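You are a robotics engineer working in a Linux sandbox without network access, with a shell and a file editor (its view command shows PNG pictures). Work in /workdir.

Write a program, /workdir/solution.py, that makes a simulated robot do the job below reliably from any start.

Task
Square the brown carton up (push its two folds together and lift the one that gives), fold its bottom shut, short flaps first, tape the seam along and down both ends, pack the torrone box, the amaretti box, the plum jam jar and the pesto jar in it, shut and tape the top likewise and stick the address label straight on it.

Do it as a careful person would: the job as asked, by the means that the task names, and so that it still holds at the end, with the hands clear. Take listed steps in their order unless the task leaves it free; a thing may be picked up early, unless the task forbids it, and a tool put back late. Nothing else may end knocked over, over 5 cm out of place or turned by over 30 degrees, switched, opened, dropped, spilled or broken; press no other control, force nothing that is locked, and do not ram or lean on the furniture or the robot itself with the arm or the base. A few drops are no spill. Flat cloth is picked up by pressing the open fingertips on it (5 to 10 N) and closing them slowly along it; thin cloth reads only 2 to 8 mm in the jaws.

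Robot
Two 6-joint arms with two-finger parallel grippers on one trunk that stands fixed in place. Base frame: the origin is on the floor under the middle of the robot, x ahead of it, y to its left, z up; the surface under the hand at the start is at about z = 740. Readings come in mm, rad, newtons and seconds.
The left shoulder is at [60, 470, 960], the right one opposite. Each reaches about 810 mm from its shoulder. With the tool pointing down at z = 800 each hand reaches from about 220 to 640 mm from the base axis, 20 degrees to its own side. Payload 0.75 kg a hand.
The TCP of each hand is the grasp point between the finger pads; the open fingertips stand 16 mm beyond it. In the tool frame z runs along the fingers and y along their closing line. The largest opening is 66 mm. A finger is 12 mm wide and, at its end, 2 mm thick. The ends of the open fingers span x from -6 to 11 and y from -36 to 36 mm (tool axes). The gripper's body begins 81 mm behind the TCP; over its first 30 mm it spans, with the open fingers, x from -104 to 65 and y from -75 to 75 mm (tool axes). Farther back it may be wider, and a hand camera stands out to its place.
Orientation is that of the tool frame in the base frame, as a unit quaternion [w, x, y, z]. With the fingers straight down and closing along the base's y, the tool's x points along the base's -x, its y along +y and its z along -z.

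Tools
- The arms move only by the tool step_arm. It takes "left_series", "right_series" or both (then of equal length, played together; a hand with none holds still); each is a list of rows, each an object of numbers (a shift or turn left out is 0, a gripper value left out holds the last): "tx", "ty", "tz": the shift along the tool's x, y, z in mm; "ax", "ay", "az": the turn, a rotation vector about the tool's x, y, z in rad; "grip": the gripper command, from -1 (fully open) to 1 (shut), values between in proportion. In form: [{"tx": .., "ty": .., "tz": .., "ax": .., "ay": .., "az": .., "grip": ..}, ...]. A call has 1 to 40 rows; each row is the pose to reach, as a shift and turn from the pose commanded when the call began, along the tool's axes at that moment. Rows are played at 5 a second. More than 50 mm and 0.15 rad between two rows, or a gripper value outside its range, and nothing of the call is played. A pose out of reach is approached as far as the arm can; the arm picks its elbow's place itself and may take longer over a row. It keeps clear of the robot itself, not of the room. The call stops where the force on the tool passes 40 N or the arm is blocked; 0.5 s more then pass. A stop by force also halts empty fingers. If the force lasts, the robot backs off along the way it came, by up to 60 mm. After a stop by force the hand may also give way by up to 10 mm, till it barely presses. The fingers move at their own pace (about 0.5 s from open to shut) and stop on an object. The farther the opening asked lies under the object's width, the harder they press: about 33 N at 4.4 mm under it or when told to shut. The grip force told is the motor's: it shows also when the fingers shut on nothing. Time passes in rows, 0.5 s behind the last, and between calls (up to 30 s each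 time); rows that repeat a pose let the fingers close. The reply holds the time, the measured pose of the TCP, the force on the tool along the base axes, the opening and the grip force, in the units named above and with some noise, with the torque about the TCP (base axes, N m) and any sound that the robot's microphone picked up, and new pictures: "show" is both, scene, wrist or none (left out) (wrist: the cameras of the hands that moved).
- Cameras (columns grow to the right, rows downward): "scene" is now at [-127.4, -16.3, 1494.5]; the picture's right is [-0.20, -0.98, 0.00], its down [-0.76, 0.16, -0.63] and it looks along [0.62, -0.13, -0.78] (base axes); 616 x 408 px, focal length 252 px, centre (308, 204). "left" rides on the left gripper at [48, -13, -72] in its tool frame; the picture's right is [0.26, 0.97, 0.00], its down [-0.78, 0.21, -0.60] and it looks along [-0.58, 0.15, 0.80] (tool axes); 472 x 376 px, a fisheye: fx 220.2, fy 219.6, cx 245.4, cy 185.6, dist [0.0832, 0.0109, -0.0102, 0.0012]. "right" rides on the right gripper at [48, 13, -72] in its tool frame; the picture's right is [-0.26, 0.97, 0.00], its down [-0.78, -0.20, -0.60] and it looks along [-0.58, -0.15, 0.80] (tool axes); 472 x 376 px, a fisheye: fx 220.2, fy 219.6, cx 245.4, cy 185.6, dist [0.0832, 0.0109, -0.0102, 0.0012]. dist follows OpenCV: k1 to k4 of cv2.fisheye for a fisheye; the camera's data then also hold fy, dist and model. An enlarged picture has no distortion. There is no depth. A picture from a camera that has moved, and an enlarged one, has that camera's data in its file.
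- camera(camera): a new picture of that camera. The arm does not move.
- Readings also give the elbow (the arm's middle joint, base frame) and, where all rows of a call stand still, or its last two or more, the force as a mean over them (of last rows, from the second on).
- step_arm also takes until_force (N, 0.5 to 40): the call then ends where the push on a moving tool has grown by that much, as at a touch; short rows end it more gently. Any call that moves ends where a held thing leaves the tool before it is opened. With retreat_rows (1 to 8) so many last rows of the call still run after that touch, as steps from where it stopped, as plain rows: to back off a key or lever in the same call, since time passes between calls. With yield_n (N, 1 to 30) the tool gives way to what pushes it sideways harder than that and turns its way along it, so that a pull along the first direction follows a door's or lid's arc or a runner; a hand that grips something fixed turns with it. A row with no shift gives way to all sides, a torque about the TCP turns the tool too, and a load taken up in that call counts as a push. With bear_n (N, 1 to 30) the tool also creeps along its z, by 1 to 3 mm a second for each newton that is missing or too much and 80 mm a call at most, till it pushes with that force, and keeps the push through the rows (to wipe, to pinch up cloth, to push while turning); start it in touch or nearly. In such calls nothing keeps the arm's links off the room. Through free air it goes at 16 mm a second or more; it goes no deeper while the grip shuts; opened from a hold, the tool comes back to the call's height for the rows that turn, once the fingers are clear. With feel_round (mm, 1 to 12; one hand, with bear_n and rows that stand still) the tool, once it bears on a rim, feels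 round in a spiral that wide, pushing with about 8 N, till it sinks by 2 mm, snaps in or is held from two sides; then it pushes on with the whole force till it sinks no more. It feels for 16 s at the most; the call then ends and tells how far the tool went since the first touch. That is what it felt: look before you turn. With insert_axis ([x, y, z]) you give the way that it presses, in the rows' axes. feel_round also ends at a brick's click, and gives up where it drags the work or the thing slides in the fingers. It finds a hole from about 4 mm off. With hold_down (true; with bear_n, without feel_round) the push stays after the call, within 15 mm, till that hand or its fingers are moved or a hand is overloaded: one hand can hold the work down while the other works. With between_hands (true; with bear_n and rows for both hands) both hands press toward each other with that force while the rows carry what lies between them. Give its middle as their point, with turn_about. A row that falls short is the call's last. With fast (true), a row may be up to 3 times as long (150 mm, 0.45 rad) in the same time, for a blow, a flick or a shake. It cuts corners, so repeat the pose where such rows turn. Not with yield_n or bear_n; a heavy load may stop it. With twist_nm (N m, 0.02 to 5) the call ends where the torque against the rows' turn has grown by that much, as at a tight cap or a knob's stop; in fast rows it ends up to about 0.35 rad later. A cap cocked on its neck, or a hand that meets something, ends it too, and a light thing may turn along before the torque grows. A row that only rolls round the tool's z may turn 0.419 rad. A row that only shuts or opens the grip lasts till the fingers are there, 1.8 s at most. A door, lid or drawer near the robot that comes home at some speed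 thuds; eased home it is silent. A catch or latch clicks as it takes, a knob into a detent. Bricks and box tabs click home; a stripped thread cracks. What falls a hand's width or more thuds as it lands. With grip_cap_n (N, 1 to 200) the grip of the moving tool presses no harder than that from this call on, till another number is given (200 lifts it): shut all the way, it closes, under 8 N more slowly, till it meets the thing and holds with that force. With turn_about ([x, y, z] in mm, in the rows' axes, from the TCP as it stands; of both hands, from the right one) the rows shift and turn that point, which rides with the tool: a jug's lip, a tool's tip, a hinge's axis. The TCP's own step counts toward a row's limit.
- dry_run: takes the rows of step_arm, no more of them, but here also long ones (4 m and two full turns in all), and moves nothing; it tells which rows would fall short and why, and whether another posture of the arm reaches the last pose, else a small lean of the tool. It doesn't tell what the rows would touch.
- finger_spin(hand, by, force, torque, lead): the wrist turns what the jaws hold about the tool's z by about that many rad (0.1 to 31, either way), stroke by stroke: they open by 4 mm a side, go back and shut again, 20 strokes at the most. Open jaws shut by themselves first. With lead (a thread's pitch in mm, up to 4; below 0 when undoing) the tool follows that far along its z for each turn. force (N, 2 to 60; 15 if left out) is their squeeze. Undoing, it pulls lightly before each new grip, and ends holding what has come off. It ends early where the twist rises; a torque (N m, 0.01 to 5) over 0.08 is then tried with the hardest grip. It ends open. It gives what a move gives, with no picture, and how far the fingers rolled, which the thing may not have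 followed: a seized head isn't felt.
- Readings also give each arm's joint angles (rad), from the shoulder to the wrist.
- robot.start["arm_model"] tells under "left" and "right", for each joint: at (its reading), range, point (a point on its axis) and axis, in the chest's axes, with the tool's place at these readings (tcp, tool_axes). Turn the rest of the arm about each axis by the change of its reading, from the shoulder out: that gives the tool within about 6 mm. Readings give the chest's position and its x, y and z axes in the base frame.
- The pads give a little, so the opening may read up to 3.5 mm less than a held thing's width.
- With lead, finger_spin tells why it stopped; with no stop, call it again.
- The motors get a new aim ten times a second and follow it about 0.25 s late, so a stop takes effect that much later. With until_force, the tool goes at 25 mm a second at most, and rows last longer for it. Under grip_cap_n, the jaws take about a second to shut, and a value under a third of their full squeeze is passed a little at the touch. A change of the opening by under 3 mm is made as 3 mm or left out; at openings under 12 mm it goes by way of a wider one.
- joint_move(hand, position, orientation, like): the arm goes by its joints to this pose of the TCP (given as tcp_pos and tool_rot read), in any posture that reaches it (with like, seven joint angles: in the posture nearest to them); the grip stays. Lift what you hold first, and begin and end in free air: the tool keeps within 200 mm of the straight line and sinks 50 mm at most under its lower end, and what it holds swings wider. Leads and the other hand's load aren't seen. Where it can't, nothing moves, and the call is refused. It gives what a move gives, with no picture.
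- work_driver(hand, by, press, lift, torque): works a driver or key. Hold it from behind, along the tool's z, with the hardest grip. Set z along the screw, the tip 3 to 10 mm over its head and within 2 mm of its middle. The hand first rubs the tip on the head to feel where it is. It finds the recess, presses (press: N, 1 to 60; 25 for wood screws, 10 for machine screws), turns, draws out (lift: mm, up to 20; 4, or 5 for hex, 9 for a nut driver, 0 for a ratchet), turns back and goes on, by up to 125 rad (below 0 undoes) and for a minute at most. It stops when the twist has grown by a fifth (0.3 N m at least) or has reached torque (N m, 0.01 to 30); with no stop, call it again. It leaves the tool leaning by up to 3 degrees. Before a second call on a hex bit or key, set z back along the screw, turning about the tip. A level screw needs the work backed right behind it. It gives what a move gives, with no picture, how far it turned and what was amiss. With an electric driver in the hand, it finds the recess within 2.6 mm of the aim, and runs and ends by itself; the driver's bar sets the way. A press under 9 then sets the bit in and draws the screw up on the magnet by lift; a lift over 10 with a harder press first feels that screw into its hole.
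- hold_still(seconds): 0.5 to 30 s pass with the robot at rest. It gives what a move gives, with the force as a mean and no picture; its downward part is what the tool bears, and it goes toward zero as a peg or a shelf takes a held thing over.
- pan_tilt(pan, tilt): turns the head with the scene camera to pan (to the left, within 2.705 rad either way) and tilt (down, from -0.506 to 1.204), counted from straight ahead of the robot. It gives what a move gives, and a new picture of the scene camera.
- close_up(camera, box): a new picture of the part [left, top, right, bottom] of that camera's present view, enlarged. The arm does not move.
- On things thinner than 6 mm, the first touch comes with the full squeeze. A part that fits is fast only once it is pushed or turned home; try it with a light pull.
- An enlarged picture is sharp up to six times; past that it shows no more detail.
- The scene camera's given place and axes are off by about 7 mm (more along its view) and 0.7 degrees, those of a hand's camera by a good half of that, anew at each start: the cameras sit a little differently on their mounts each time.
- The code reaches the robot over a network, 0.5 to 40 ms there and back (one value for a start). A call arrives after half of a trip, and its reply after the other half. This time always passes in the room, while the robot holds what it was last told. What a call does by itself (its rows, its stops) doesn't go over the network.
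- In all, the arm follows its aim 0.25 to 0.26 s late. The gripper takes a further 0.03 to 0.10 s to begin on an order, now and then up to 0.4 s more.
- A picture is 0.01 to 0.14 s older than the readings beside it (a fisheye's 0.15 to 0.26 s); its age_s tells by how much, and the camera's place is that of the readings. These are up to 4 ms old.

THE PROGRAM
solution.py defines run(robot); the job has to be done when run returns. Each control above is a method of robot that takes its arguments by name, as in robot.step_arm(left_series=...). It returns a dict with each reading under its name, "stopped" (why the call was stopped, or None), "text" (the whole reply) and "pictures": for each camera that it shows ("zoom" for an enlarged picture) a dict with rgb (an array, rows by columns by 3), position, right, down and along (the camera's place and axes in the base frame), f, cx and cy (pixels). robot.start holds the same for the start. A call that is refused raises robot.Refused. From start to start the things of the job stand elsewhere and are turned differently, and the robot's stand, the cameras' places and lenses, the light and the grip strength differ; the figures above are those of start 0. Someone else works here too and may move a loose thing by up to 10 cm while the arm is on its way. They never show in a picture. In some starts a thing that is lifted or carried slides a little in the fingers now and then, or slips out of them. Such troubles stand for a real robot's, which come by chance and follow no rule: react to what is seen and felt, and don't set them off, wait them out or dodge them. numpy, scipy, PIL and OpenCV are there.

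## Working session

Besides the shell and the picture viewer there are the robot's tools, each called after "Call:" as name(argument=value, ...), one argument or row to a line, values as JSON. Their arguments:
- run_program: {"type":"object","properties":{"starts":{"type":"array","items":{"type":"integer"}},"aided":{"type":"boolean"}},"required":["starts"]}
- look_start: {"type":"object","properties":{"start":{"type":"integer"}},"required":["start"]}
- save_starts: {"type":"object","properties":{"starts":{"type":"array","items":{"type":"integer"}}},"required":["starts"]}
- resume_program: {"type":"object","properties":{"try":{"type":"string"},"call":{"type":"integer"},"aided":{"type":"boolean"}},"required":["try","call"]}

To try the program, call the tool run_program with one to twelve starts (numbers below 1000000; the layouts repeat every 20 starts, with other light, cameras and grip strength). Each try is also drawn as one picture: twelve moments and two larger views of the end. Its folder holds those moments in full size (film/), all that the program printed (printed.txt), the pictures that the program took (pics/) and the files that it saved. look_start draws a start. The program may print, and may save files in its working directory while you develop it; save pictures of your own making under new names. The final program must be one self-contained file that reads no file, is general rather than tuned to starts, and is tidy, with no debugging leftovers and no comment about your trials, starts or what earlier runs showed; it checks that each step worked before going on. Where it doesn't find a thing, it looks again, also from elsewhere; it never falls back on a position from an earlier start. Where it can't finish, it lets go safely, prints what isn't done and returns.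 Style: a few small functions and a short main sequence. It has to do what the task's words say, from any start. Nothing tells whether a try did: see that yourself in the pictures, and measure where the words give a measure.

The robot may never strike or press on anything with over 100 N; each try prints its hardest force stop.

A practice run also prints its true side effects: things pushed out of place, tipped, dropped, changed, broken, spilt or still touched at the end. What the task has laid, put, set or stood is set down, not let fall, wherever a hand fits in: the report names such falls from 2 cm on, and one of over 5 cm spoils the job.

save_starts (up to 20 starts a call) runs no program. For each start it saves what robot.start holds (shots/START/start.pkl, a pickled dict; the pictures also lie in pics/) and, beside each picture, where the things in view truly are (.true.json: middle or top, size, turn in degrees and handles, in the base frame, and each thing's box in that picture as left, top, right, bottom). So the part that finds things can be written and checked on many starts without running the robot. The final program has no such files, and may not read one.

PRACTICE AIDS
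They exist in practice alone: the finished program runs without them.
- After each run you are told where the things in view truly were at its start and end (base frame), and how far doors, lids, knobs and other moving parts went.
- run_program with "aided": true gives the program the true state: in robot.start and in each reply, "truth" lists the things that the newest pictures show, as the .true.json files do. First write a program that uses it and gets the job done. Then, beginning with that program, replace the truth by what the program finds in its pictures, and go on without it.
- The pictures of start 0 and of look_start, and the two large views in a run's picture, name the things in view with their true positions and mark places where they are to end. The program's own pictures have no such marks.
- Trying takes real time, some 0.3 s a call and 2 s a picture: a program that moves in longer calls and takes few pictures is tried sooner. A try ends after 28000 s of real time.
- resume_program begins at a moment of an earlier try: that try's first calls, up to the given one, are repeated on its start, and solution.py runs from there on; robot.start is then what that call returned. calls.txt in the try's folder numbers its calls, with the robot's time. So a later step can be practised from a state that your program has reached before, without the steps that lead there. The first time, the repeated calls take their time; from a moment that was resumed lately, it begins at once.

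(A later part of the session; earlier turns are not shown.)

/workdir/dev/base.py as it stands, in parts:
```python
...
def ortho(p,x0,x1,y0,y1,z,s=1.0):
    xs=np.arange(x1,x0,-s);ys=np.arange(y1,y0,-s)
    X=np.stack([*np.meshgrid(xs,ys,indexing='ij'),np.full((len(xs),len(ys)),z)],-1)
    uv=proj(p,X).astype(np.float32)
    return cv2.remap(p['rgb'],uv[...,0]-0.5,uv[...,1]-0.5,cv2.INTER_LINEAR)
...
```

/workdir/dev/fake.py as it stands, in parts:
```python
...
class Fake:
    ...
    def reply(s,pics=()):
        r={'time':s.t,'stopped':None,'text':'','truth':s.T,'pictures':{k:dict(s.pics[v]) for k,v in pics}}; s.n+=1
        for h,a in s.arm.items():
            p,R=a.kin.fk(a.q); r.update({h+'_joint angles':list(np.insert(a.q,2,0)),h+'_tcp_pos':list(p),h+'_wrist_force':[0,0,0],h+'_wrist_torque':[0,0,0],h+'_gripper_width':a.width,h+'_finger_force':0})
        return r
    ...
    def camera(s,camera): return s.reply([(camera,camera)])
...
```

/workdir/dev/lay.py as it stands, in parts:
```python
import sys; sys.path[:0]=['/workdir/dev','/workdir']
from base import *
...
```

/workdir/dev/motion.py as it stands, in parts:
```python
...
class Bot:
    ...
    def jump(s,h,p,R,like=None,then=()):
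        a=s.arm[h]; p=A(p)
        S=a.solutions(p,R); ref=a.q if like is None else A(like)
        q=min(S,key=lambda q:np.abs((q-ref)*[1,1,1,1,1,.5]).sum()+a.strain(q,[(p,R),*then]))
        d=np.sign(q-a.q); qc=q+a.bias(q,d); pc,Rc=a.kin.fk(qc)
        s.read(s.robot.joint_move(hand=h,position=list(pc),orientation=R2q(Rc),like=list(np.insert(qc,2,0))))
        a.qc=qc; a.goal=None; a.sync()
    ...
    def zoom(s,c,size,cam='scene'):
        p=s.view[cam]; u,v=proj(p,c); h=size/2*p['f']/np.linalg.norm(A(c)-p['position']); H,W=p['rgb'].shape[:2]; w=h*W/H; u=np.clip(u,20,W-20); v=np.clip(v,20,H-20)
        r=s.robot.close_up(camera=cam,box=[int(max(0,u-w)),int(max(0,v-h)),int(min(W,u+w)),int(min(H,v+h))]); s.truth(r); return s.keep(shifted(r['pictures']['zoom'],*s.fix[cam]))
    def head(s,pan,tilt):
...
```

View /workdir/v/a.png

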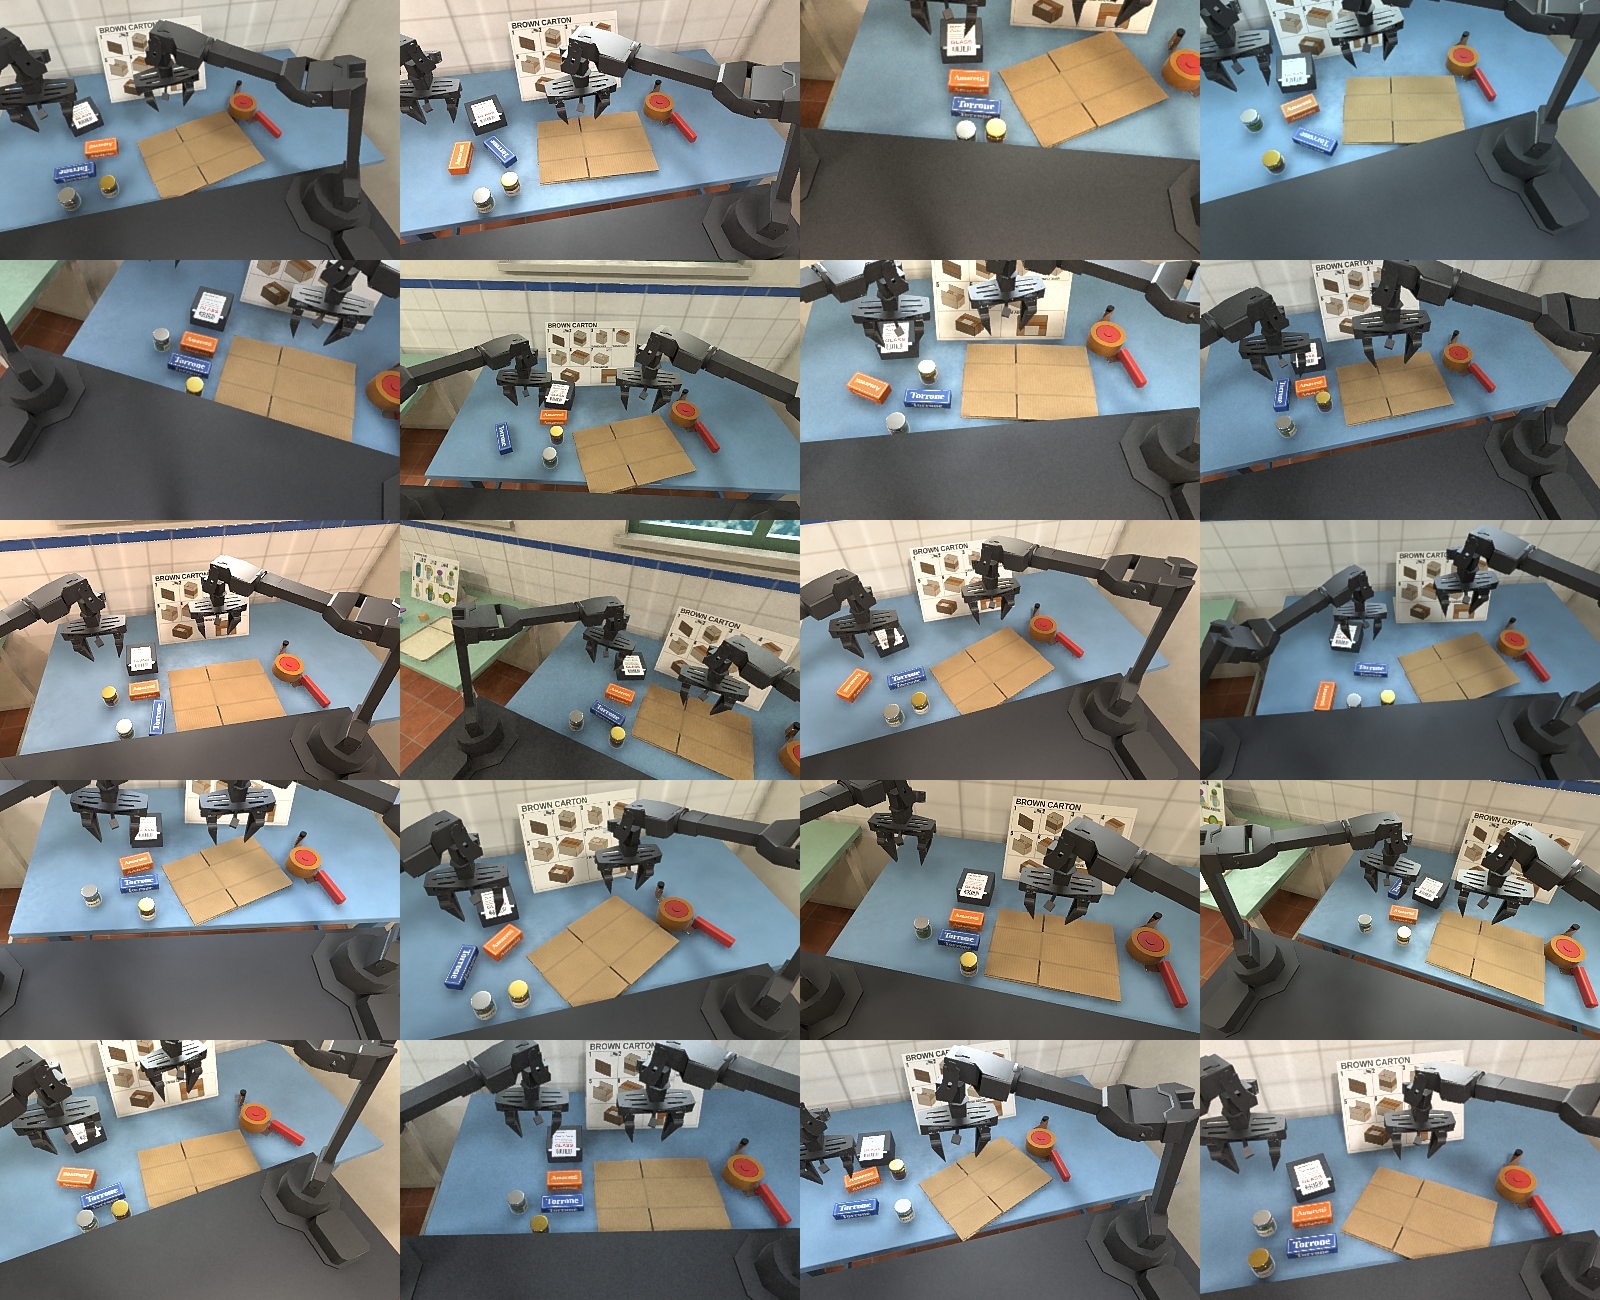

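```bash
cd /workdir && cat > /tmp/c.py <<'E'
import sys; sys.path[:0]=['/workdir/dev']
from lay import *
ims=[]
for n in range(20):
    s=pickle.load(open(f'/workdir/shots/{n}/start.pkl','rb')); p=s['pictures']['scene']; S=4
    im=ortho(p,100,1100,-900,700,740,S).copy()
    for x in (200,260,400,800): cv2.line(im,(0,(1100-x)//S),(400,(1100-x)//S),(255,255,0) if x!=260 else (255,0,0),1)
    for y in (-700,0,450): cv2.line(im,((700-y)//S,0),((700-y)//S,250),(255,255,0),1)
    cv2.putText(im,str(n),(3,15),0,.5,(255,0,0),2); ims.append(im); print(n,p['position'],round(p['f']),s['head pan, tilt'],s['chest position'],end=' | ')
M=np.vstack([np.hstack(ims[i:i+4]) for i in range(0,20,4)]); cv2.imwrite('/workdir/v/a.png',M[:,:,::-1])
E
python3 /tmp/c.py
```

```text
0 [-127.4  -16.3 1494.5] 252 [-0.202, 0.89] [0.2, 0.1, 960.1] | 1 [-124.4  -14.5 1498.3] 275 [-0.175, 0.845] [0.0, -0.1, 960.1] | 2 [-139.5    5.8 1479.8] 320 [0.086, 1.087] [0.1, 0.1, 960.1] | 3 [-137.6  -21.9 1484.6] 273 [-0.305, 1.018] [-0.1, 0.1, 960.1] | 4 [-143.3   22.2 1479.4] 273 [0.335, 1.093] [-0.0, 0.1, 960.1] | 5 [-119.2    3.5 1504.6] 232 [0.04, 0.771] [-0.0, 0.1, 960.0] | 6 [-133.6   -7.1 1485.6] 302 [-0.098, 1.005] [0.1, -0.2, 960.0] | 7 [-130.9  -17.9 1490.6] 259 [-0.23, 0.939] [-0.1, -0.0, 960.0] | 8 [-122.8  -13.2 1500.3] 237 [-0.155, 0.82] [0.1, 0.1, 960.1] | 9 [-126.3   38.8 1507.6] 230 [0.449, 0.737] [-0.2, -0.0, 959.9] | 10 [-128.5  -22.3 1495.1] 246 [-0.278, 0.883] [0.1, 0.0, 960.0] | 11 [-128.3   -6.  1491.6] 232 [-0.077, 0.927] [-0.0, -0.1, 960.0] | 12 [-135.    -4.3 1483.9] 263 [-0.061, 1.028] [0.0, -0.1, 960.0] | 13 [-124.9  -20.  1499.1] 300 [-0.239, 0.834] [0.2, -0.0, 959.9] | 14 [-127.    17.5 1495.5] 277 [0.216, 0.878] [-0.0, -0.0, 960.0] | 15 [-129.8   26.6 1495. ] 236 [0.332, 0.883] [0.1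, -0.2, 959.9] | 16 [-139.2  -26.9 1484.8] 267 [-0.377, 1.016] [0.0, -0.0, 960.1] | 17 [-127.9   -1.2 1491.7] 279 [-0.014, 0.925] [0.0, 0.1, 960.0] | 18 [-128.4  -20.9 1494.8] 272 [-0.26, 0.887] [-0.0, 0.1, 959.8] | 19 [-124.5  -14.4 1498. ] 309 [-0.173, 0.846] [0.1, 0.1, 960.0] | 
```

View /workdir/v/a.png

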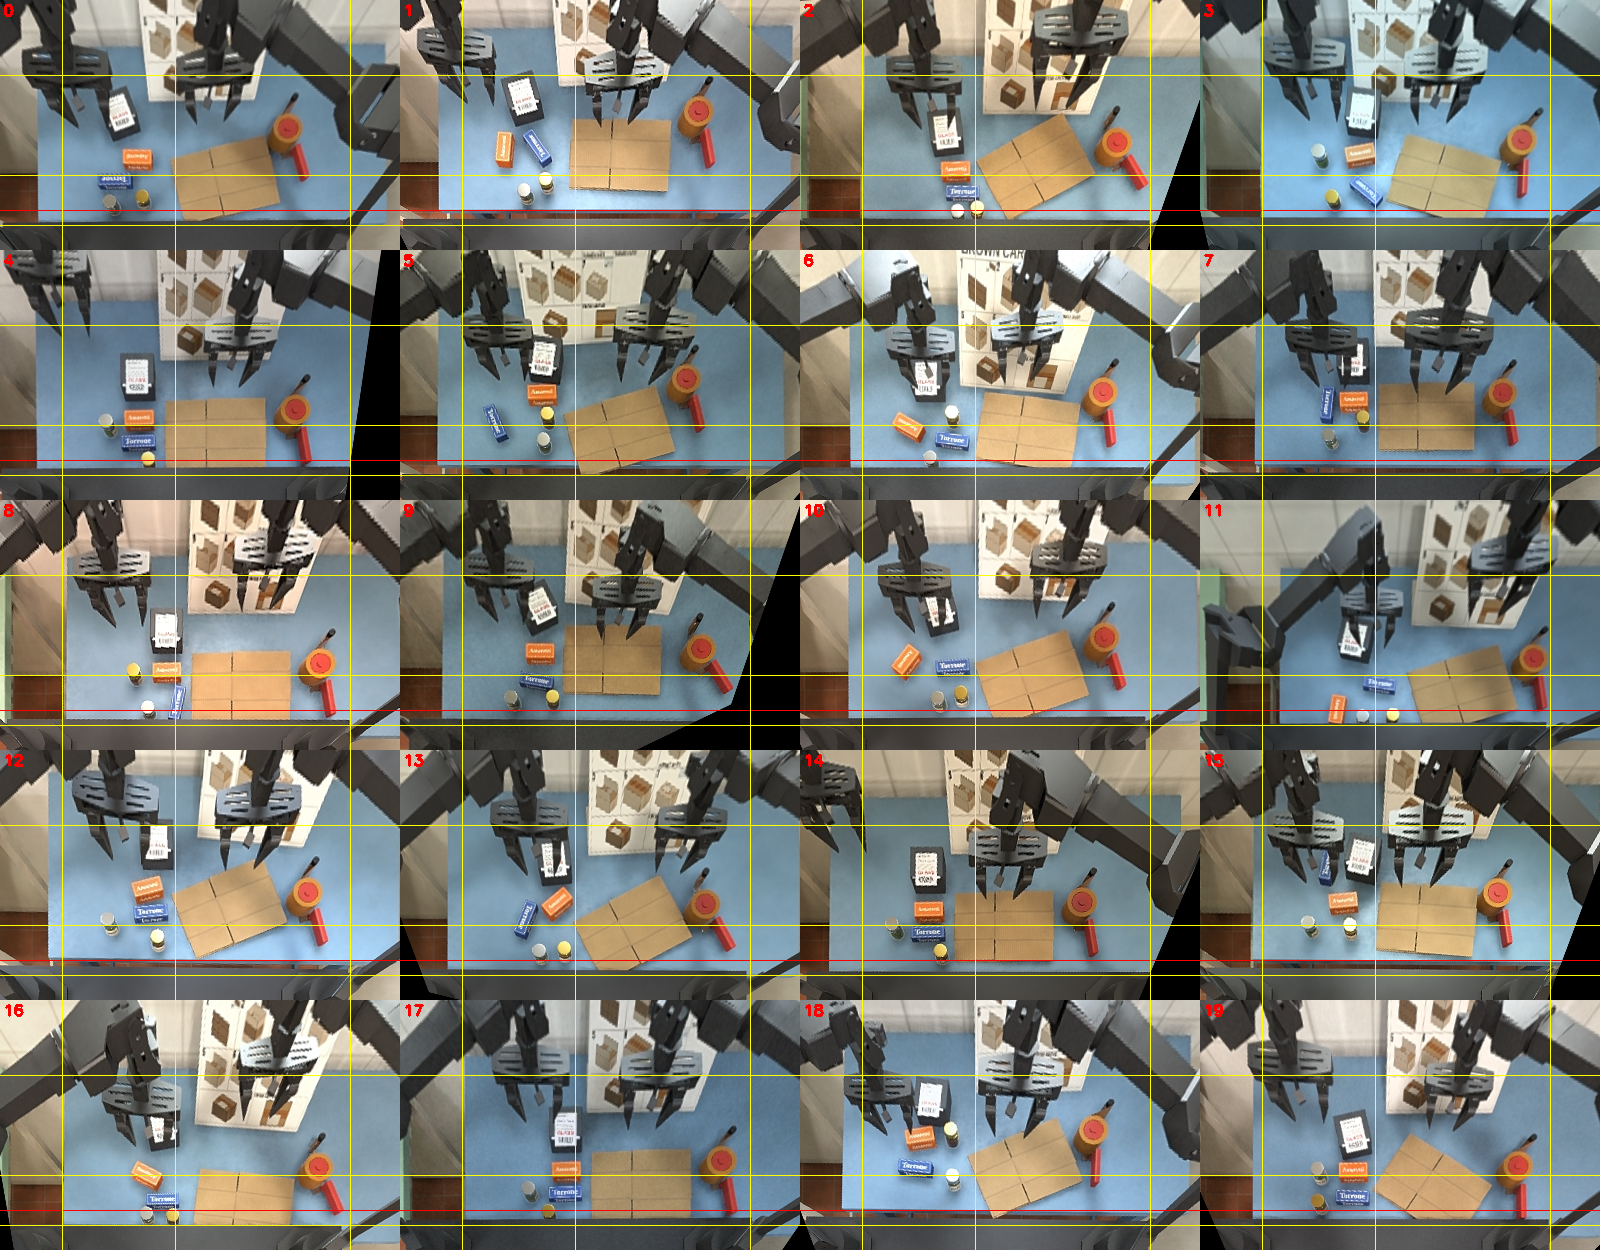

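```bash
cd /workdir
mkdir -p src && cat > src/p1.py <<'E'
"""Makes up a carton, packs it, tapes it shut and labels it.

Lengths are in mm and angles in degrees, except joint angles (rad). Poses are 4 x 4 matrices; the pose of a hand
is that of the point between its fingertips.
"""
from collections import namedtuple
from functools import cache, cached_property
from itertools import pairwise, product

import cv2
import numpy as np
from numpy.linalg import inv, norm
from scipy.spatial.transform import Rotation

TABLE = 740.0


class Trouble(Exception):
    """A step did not come out as it should."""


def check(ok, what):
    if not ok:
        raise Trouble(what)


# ------------------------------------------------------------------------------------------------------ geometry

Part = namedtuple('Part', 'pose half sides')


def vec(*values):
    return np.array(values, float)


def unit(v):
    return v / norm(v, axis=-1, keepdims=True)


def at(x=0.0, y=0.0, z=0.0):
    return vec([1, 0, 0, x], [0, 1, 0, y], [0, 0, 1, z], [0, 0, 0, 1])


def turned(x=0.0, y=0.0, z=0.0):
    """The turn by this rotation vector."""
    pose = np.eye(4)
    pose[:3, :3] = cv2.Rodrigues(np.radians(vec(x, y, z)))[0]
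    return pose


def rx(angle):
    return turned(x=angle)


def ry(angle):
    return turned(y=angle)


def rz(angle):
    return turned(z=angle)


def axes(x, y, z, origin=(0, 0, 0)):
    pose = at(*origin)
    pose[:3, :3] = Rotation.from_matrix(np.c_[x, y, z]).as_matrix()
    return pose


def spot(x, y, yaw=0.0):
    """A pose on the table."""
    return at(x, y, TABLE) @ rz(yaw)


def apply(pose, points):
    return np.asarray(points, float) @ pose[:3, :3].T + pose[:3, 3]


def difference(a, b):
    """Shift and turn from pose a to pose b, along the base axes."""
    return b[:3, 3] - a[:3, 3], np.degrees(cv2.Rodrigues(b[:3, :3] @ a[:3, :3].T)[0].ravel())


def distance(a, b):
    return norm(a[:3, 3] - b[:3, 3])


def blend(a, b, share):
    shift, turn = difference(a, b)
    pose = turned(*turn * share) @ a
    pose[:3, 3] = a[:3, 3] + shift * share
    return pose


def subdivide(paths, step, angle):
    """Cuts paths of equally many poses into common steps of at most this length and angle."""
    steps = [[] for _ in paths]
    for legs in zip(*map(pairwise, paths)):
        count = 1 + int(max(max(norm(s) / step, norm(t) / angle) for s, t in (difference(*leg) for leg in legs)))
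        for poses, leg in zip(steps, legs):
            poses += [blend(*leg, (i + 1) / count) for i in range(count)]
    return steps


def wrapped(angle, period=360.0):
    return (angle + period / 2) % period - period / 2


def block(pose, x, y, z, sides=4):
    """A box over these ranges of the pose's axes; with many sides, a cylinder along z."""
    ranges = vec(x, y, z)
    return Part(pose @ at(*ranges.mean(1)), np.ptp(ranges, axis=1) / 2, sides)


def disc(pose, radius, z):
    return block(pose, (-radius, radius), (-radius, radius), z, 24)


def grid(*values):
    return vec(*product(*values))


def span(low, high, step):
    return np.linspace(low, high, 1 + int(np.ceil(abs(high - low) / step)))


def gaps(points, parts):
    """Distance of each point from the nearest part, below zero inside it."""
    nearest = np.full(len(points), np.inf)
    for pose, half, sides in parts:
        local = np.abs((points - pose[:3, 3]) @ pose[:3, :3])
        beyond = local - half if sides == 4 else np.c_[norm(local[:, :2], axis=1), local[:, 2]] - half[1:]
        nearest = np.minimum(nearest, norm(np.maximum(beyond, 0), axis=1) + np.minimum(beyond.max(1), 0))
    return nearest


E
cat > src/p2.py <<'E'
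# ---------------------------------------------------------------------------------------------------------- arms

JOINTS = [0, 1, 3, 4, 5, 6]
TIP = at(3, 0, 16)
DOWN = ry(180)
SAG = vec(0, -1.88, -2, -13, -10, 0) / 1000
FRICTION = vec(4.3, 4.2, 2, 3, 3, 7.3) / 1000
LOAD_FRICTION = vec(0, 0.85, 1.3, 0, 0, 0) / 1000
SURROUNDINGS = [block(at(), (150, 900), (-1100, 700), (600, TABLE)), block(at(), (-300, 172), (-800, 800), (600, 838))]


@cache
def hand_points(width):
    """Points on the outside of the hand at this opening, from the fingertips."""
    fingers = [(x, side * (width / 2 + y), -back) for back in span(0, 86, 9) for side in (-1, 1)
               for x in (-5 - min(0.35 * back, 25), 5 + min(0.004 * back ** 2, 20))
               for y in (0.096 * back, 2 + min(0.42 * back, 25))]
    rail = grid((-21, 15), span(-76, 76, 19), (-116, -88))
    cameras = np.r_[grid((37, 57), (-23, 23), (-106, -86)), grid((-115, -89, -63), (-22, 0, 22), (-159, -135, -111))]
    return np.r_[fingers, rail, cameras, grid((-33, 27), (-28, 28), span(-236, -116, 24))]


class Arm:
    """Kinematics of one arm, with its calibration and with the give of its soft joints."""

    def __init__(self, name, start):
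        model, chest = start['arm_model'][name], vec(*start['chest position'])
        self.name, self.side = name, 1 if name == 'left' else -1
        self.zero, self.range = vec(*model['at'])[JOINTS], vec(*model['range'])[JOINTS]
        self.points, self.axes = vec(*model['point'])[JOINTS] + chest, unit(vec(*model['axis'])[JOINTS])
        self.tip = axes(*model['tool_axes'], chest + model['tcp']) @ TIP
        self.errors = np.zeros(17)
        self.mass, self.mass_at = 0.0, np.zeros(3)
        self.read(start)
        self.command = self.q + self.lead(self.q, 0)
        self.note_free()

    def read(self, reply):
        self.q = vec(*reply[self.name + '_joint angles'])[JOINTS]
        self.width = reply[self.name + '_gripper_width']

    def chain(self, q):
        """Pose of the hand by the plain model, and a point and the direction of each joint's axis."""
        pose, points, directions = np.eye(4), [], []
        for point, axis, angle in zip(self.points, self.axes, q - self.zero):
            points.append(pose[:3, :3] @ point + pose[:3, 3])
            directions.append(pose[:3, :3] @ axis)
            joint = np.eye(4)
            joint[:3, :3] = cv2.Rodrigues(axis * angle)[0]
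            joint[:3, 3] = point - joint[:3, :3] @ point
            pose = pose @ joint
        return pose @ self.tip, vec(*points), vec(*directions)

    def mount(self, errors):
        return at(*self.points[0] + errors[6:9]) @ turned(*errors[9:11]) @ at(*-self.points[0])

    def true_pose(self, q, errors):
        """errors: six joint offsets, shift and tilt of the arm's mount, shift and turn of its camera."""
        return self.mount(errors) @ self.chain(q + np.radians(errors[:6]))[0]

    def camera_fix(self, q, errors):
        """What takes the told place of the hand's camera to its true place."""
        lens = at(45, 0, -88)
        return self.true_pose(q, errors) @ lens @ at(*errors[11:14]) @ turned(*errors[14:]) @ inv(
            self.chain(q)[0] @ lens)

    @property
    def pose(self):
        return self.true_pose(self.q, self.errors)

    def joints_for(self, pose, q):
        """Joint angles near q that give this pose, whatever their limits; None where it is out of reach."""
        goal, offsets = inv(self.mount(self.errors)) @ pose, np.radians(self.errors[:6])
        q = q + offsets
        for _ in range(40):
            now, points, directions = self.chain(q)
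            shift, turn = difference(now, goal)
            miss = np.r_[shift, 200 * np.radians(turn)]
            if norm(miss) < 0.05:
                break
            slopes = np.c_[np.cross(directions, now[:3, 3] - points), 200 * directions]
            step = np.linalg.solve(slopes @ slopes.T + 25 * np.eye(6), slopes @ miss)
            q = q + step * min(1, 0.4 / np.abs(step).max())
        return q - offsets if norm(miss) < 1.5 else None

    def slack(self, q):
        return np.minimum(q - self.range[:, 0], self.range[:, 1] - q).min(-1)

    def follow(self, poses, q):
        """Joint angles along the poses from q on; None where the arm cannot follow."""
        track = []
        for pose in poses:
            q = self.joints_for(pose, q)
            if q is None or self.slack(q) < 0.02:
                return None
            track.append(q)
        return vec(*track)

    def postures(self, pose):
        """The joint angles that give this pose: with the wrist bent one way or the other."""
        x, y, _ = apply(pose, (0, 0, -216)) - self.points[0]
        for roll, bend in product((0, 1.5, -1.5), (1.2, -1.2)):
            q = self.joints_for(pose, vec(np.arctan2(y, x) * self.axes[0, 2], 0.2, 1.7, roll, bend, 0))
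            if q is not None and self.slack(q * (1, 1, 1, 0, 0, 0)) > 0.02:
                flipped = q * (1, 1, 1, 1, -1, 1) + (0, 0, 0, np.pi, 0, np.pi)
                return [q for q in wrapped(vec(q, flipped), 2 * np.pi) if self.slack(q) > 0.02]
        return []

    def best_posture(self, path):
        """Cost and joint angles of the posture at the start of the path that follows it most easily."""
        options = [(np.inf, None)]
        for q in self.postures(path[0]):
            track = self.follow(subdivide([[path[0], *path]], 40, 12)[0], q)
            if track is not None:
                strain = 30 * max(0, 0.25 - self.slack(track).min()) + 20 * max(0, 0.3 - np.abs(track[:, 4]).min())
                options.append((strain + np.abs(q - self.q).sum() / 2, q))
        return min(options, key=lambda option: option[0])

    def reaches(self, *path):
        return self.best_posture(path)[1] is not None

    def lead(self, q, heading):
        """How far the command must lead the joints against gravity, and against friction when heading either way."""
        pose, points, directions = self.chain(q)
        torque = np.zeros(6)
        for centre, count, mass in ((points[2], 2, 1.2), (points[4], 4, 1.0), (apply(pose, (-18, 0, -126)), 6, 0.8),
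                                    (apply(pose, self.mass_at), 6, self.mass)):
            torque[:count] -= mass * 9.81e-3 * np.cross(directions[:count], centre - points[:count])[:, 2]
        return SAG * torque + heading * (FRICTION + LOAD_FRICTION * np.abs(torque))

    def plan(self, poses):
        """For each pose the joint command, and the way that each joint is heading there."""
        q = self.q if self.aim is None else self.joints_for(self.aim, self.q)
        track = None if q is None else self.follow(poses, q)
        check(track is not None, f'the {self.name} arm cannot follow its path')
        heading, plan = self.heading, []
        for before, after in pairwise([q, *track]):
            heading = np.clip(heading + (after - before) / 0.002, -1, 1)
            plan.append((after + self.lead(after, heading), heading))
        return plan

    def tcp(self, q):
        return self.chain(q)[0] @ inv(TIP)

    def rows(self, plan):
        origin = inv(self.tcp(self.command))
        moves = (difference(at(), origin @ self.tcp(command)) for command, _ in plan)
        return [dict(zip(('tx', 'ty', 'tz', 'ax', 'ay', 'az'), np.r_[shift, np.radians(turn)].tolist()))
                for shift, turn in moves]

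    def note_free(self):
        """The hand touches nothing, so its command lies within the joints' friction of where it is."""
        low, high = self.lead(self.q, -1), self.lead(self.q, 1)
        lead = np.clip(self.command - self.q, low, high)
        self.command, self.heading, self.aim = self.q + lead, (2 * lead - low - high) / (high - low), None

    def body(self, q):
        """Points on the arm, and the thickness round each."""
        joints = self.chain(q)[1]
        links = np.r_[np.linspace(joints[1], joints[2], 8)[4:], np.linspace(joints[2], joints[4], 8)]
        hand = apply(self.true_pose(q, self.errors), hand_points(round(self.width)))
        return np.r_[links, hand], np.r_[np.full(len(links), 40), np.zeros(len(hand))]


E
cat > src/p3.py <<'E'
# -------------------------------------------------------------------------------------------------------- vision

TABLE_COLOUR = vec(120, 148, 168)
Edges = namedtuple('Edges', 'owner local points outward outer')


def warmth(colour):
    return np.log((colour[..., 0] + 6) / (colour[..., 2] + 6))


def greenness(colour):
    return np.log((colour[..., 1] + 6) / np.sqrt((colour[..., 0] + 6) * (colour[..., 2] + 6)))


def is_table(colour):
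    return (np.abs(warmth(colour) + 0.44) < 0.26) & (greenness(colour) > -0.02) & (colour[..., 2] > 60)


def off_table(colour):
    return ~is_table(colour)


def is_card(colour):
    return (np.abs(warmth(colour) - 0.62) < 0.38) & (greenness(colour) > -0.05) & (colour[..., 0] > 40)


def is_red(colour):
    return (warmth(colour) > 0.45) & (greenness(colour) < -0.2 * warmth(colour))


def is_orange(colour):
    return (warmth(colour) > 0.75) & (np.abs(greenness(colour)) < 0.2 * warmth(colour))


def is_blue(colour):
    return warmth(colour) < -0.72


def is_white(colour):
    return (np.abs(warmth(colour)) < 0.17) & (colour.min(-1) > 150)


def anything(colour):
    return np.isfinite(colour[..., 0])


class Picture:
    """A picture with its camera's place; fix corrects the place that the robot told."""

    def __init__(self, data, fix, balance=1.0):
        self.data, self.balance = data, balance
        self.told = axes(data['right'], data['down'], data['along'], data['position'])
        self.pose = fix @ self.told

    @cached_property
    def image(self):
        return cv2.GaussianBlur((self.data['rgb'] * self.balance).astype(np.float32), (0, 0), 0.7)

    @property
    def eye(self):
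        return self.pose[:3, 3]

    def pixels(self, points):
        x, y, z = np.moveaxis((points - self.eye) @ self.pose[:3, :3], -1, 0)
        data, scale = self.data, 1 / np.maximum(z, 1e-3)
        if data.get('model') == 'fisheye':
            radius = np.hypot(x, y) + 1e-9
            angle = np.minimum(np.arctan2(radius, z), 1.5)
            scale = angle * np.polyval([*data['dist'][::-1], 1], angle ** 2) / radius
        return np.stack([data['cx'] + data['f'] * x * scale, data['cy'] + data.get('fy', data['f']) * y * scale], -1)

    def colours(self, points):
        """The colours at which a table of points is seen; NaN outside the picture."""
        pixels = (self.pixels(points) - 0.5).astype(np.float32)
        return cv2.remap(self.image, pixels, None, cv2.INTER_LINEAR, borderValue=(np.nan,) * 3)

    def from_above(self, xs, ys, z=TABLE):
        return self.colours(np.stack(np.broadcast_arrays(xs[:, None], ys, z), -1))


@cache
def prism(sides):
    """Face normals of the prism whose faces lie at distance 1, and its edges with the two faces of each."""
    angles = np.arange(sides) * 2 * np.pi / sides
    normals = np.r_[np.c_[np.cos(angles), np.sin(angles), 0 * angles], [(0, 0, 1), (0, 0, -1)]]
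    corners = apply(rz(180 / sides), normals[:sides]) / np.cos(np.pi / sides)
    top, bottom, edges = corners + (0, 0, 1), corners - (0, 0, 1), []
    for i in range(sides):
        edges += [(top[i - 1], top[i], i, sides), (bottom[i - 1], bottom[i], i, sides + 1),
                  (top[i], bottom[i], i, (i + 1) % sides)]
    return normals, edges


def first_hit(eye, points, parts):
    """Share of the way from the eye to each point at which a part is first met; inf where none is."""
    hit = np.full(len(points), np.inf)
    for pose, half, sides in parts:
        faces = pose[:3, :3] / half @ prism(sides)[0].T
        slope = (points - eye) @ faces + 1e-12
        share = (1 - (eye - pose[:3, 3]) @ faces) / slope
        near, far = np.where(slope < 0, share, 0).max(1), np.where(slope > 0, share, np.inf).min(1)
        hit = np.where(near < far, np.minimum(hit, near), hit)
    return hit


def on_parts(parts, owner, local):
    poses = vec(*(part.pose for part in parts))[owner]
    return np.einsum('nij,nj->ni', poses[:, :3, :3], local) + poses[:, :3, 3]


def outline(parts, eye, step, hidden_by=()):
    """Visible points on the parts' outlines; outer marks those with none of the parts behind them."""
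    found = []
    for number, (pose, half, sides) in enumerate(parts):
        normals, edges = prism(sides)
        view = apply(inv(pose), eye)
        facing = normals @ (view / half) > 1
        for a, b, one, other in edges:
            a, b = a * half, b * half
            if facing[one] != facing[other] and (sides > 4 or norm(b - a) > 6):
                count = 1 + int(norm(b - a) / step)
                out = unit(np.cross(b - a, a - view))
                out = pose[:3, :3] @ out * np.sign(out @ a)
                found += [(number, a + (b - a) * (i + 0.5) / count, out) for i in range(count)]
    owner, local, outward = map(np.array, zip(*found))
    points = on_parts(parts, owner, local)
    hit = first_hit(eye, points + 0.3 * outward, parts)
    outer = np.isinf(hit) & np.isinf(first_hit(eye, points + 5 * outward, parts))
    seen = (hit > 1) & (first_hit(eye, points, hidden_by) > 1)
    return Edges(owner[seen], local[seen], points[seen], outward[seen], outer[seen])


def colour_steps(picture, edges, reach, inside, outside):
    """For each edge point the offset in mm and the strength of the sharpest fitting colour step within reach."""
    quarter = np.median(norm(edges.points - picture.eye, axis=1)) / picture.data['f'] / 4
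    count = 10 + int(max(6, reach / quarter))
    offsets = np.arange(-count, count + 1) * quarter
    colours = picture.colours(edges.points[:, None] + offsets[:, None] * edges.outward[:, None])
    within, beyond = colours[:, :-20], colours[:, 20:]
    strength = np.sum((colours[:, 7:-13] - colours[:, 13:-7]) * unit(within - beyond + 1e-3), 2)
    fitting = inside(within) & np.where(edges.outer[:, None], outside(beyond), inside(beyond))
    strength = np.where(fitting & np.isfinite(strength), strength, 0)
    return offsets[10:-10][strength.argmax(1)], strength.max(1)


def edge_planes(picture, parts, reach, style, hidden_by=()):
    """The edges found near the parts' outline, each as the normal of a plane through the camera, in its axes."""
    edges = outline(parts, picture.eye, style.step, hidden_by)
    if not len(edges.points):
        return edges.owner, edges.local, edges.outward
    offset, strength = colour_steps(picture, edges, reach, style.inside, style.outside)
    good = (strength > 4) & (edges.outer | (reach < style.inner_reach))
    rays = edges.points - picture.eye
    normals = edges.outward - rays * (offset / np.sum(rays ** 2, 1))[:, None]
    return edges.owner[good], edges.local[good], normals[good] @ picture.pose[:3, :3]


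def plane_misses(pose, parts, owner, local, normals):
    return np.sum((on_parts(parts, owner, local) - pose[:3, 3]) @ pose[:3, :3] * normals, 1)


def robust_solve(misses, x, prior, spread, scale):
    """A few Gauss-Newton steps in which misses beyond scale count less and less."""
    for _ in range(3):
        now = misses(x)
        slopes = vec(*(misses(x + nudge) - now for nudge in 0.01 * np.eye(len(x)))) / 0.01
        weighted = slopes / (1 + (now / scale) ** 2)
        x = x - np.linalg.solve(weighted @ slopes.T + np.diag(spread ** -2.0),
                                weighted @ now + (x - prior) / spread ** 2)
    return x


def fit(shape, x, spread, pictures, style, reaches=(10, 5, 2.5), hidden_by=()):
    """Fits shape(x) to the edges in the pictures; returns x and the length of outline that is confirmed."""
    prior = x
    for reach in reaches:
        found = [edge_planes(picture, shape(x), reach, style, hidden_by) for picture in pictures]

        def misses(x):
            parts = shape(x)
            return np.concatenate([plane_misses(p.pose, parts, *planes) for p, planes in zip(pictures, found)])

        x = robust_solve(misses, x, prior, spread, reach / 4)
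    return x, style.step * np.sum(np.abs(misses(x)) < 1.5)


def sweep(picture, shape, x, shifts, turns, style):
    """Tries shape(x) at these shifts on the table and these turns; returns the best x and its share of outline."""
    options = []
    for turn in turns:
        trial = x + np.eye(len(x))[2] * turn
        edges = outline(shape(trial), picture.eye, 2 * style.step)
        points, outward = edges.points[edges.outer], edges.outward[edges.outer]
        moved = points + np.c_[shifts, np.zeros(len(shifts))][:, None]
        score = sum(np.mean(style.inside(picture.colours(moved - margin * outward))
                            & style.outside(picture.colours(moved + margin * outward)), 1) for margin in (3, 7)) / 2
        trial[:2] += shifts[score.argmax()]
        options.append((trial, score.max()))
    return max(options, key=lambda option: option[1])


E
```

```text
(no output)
```

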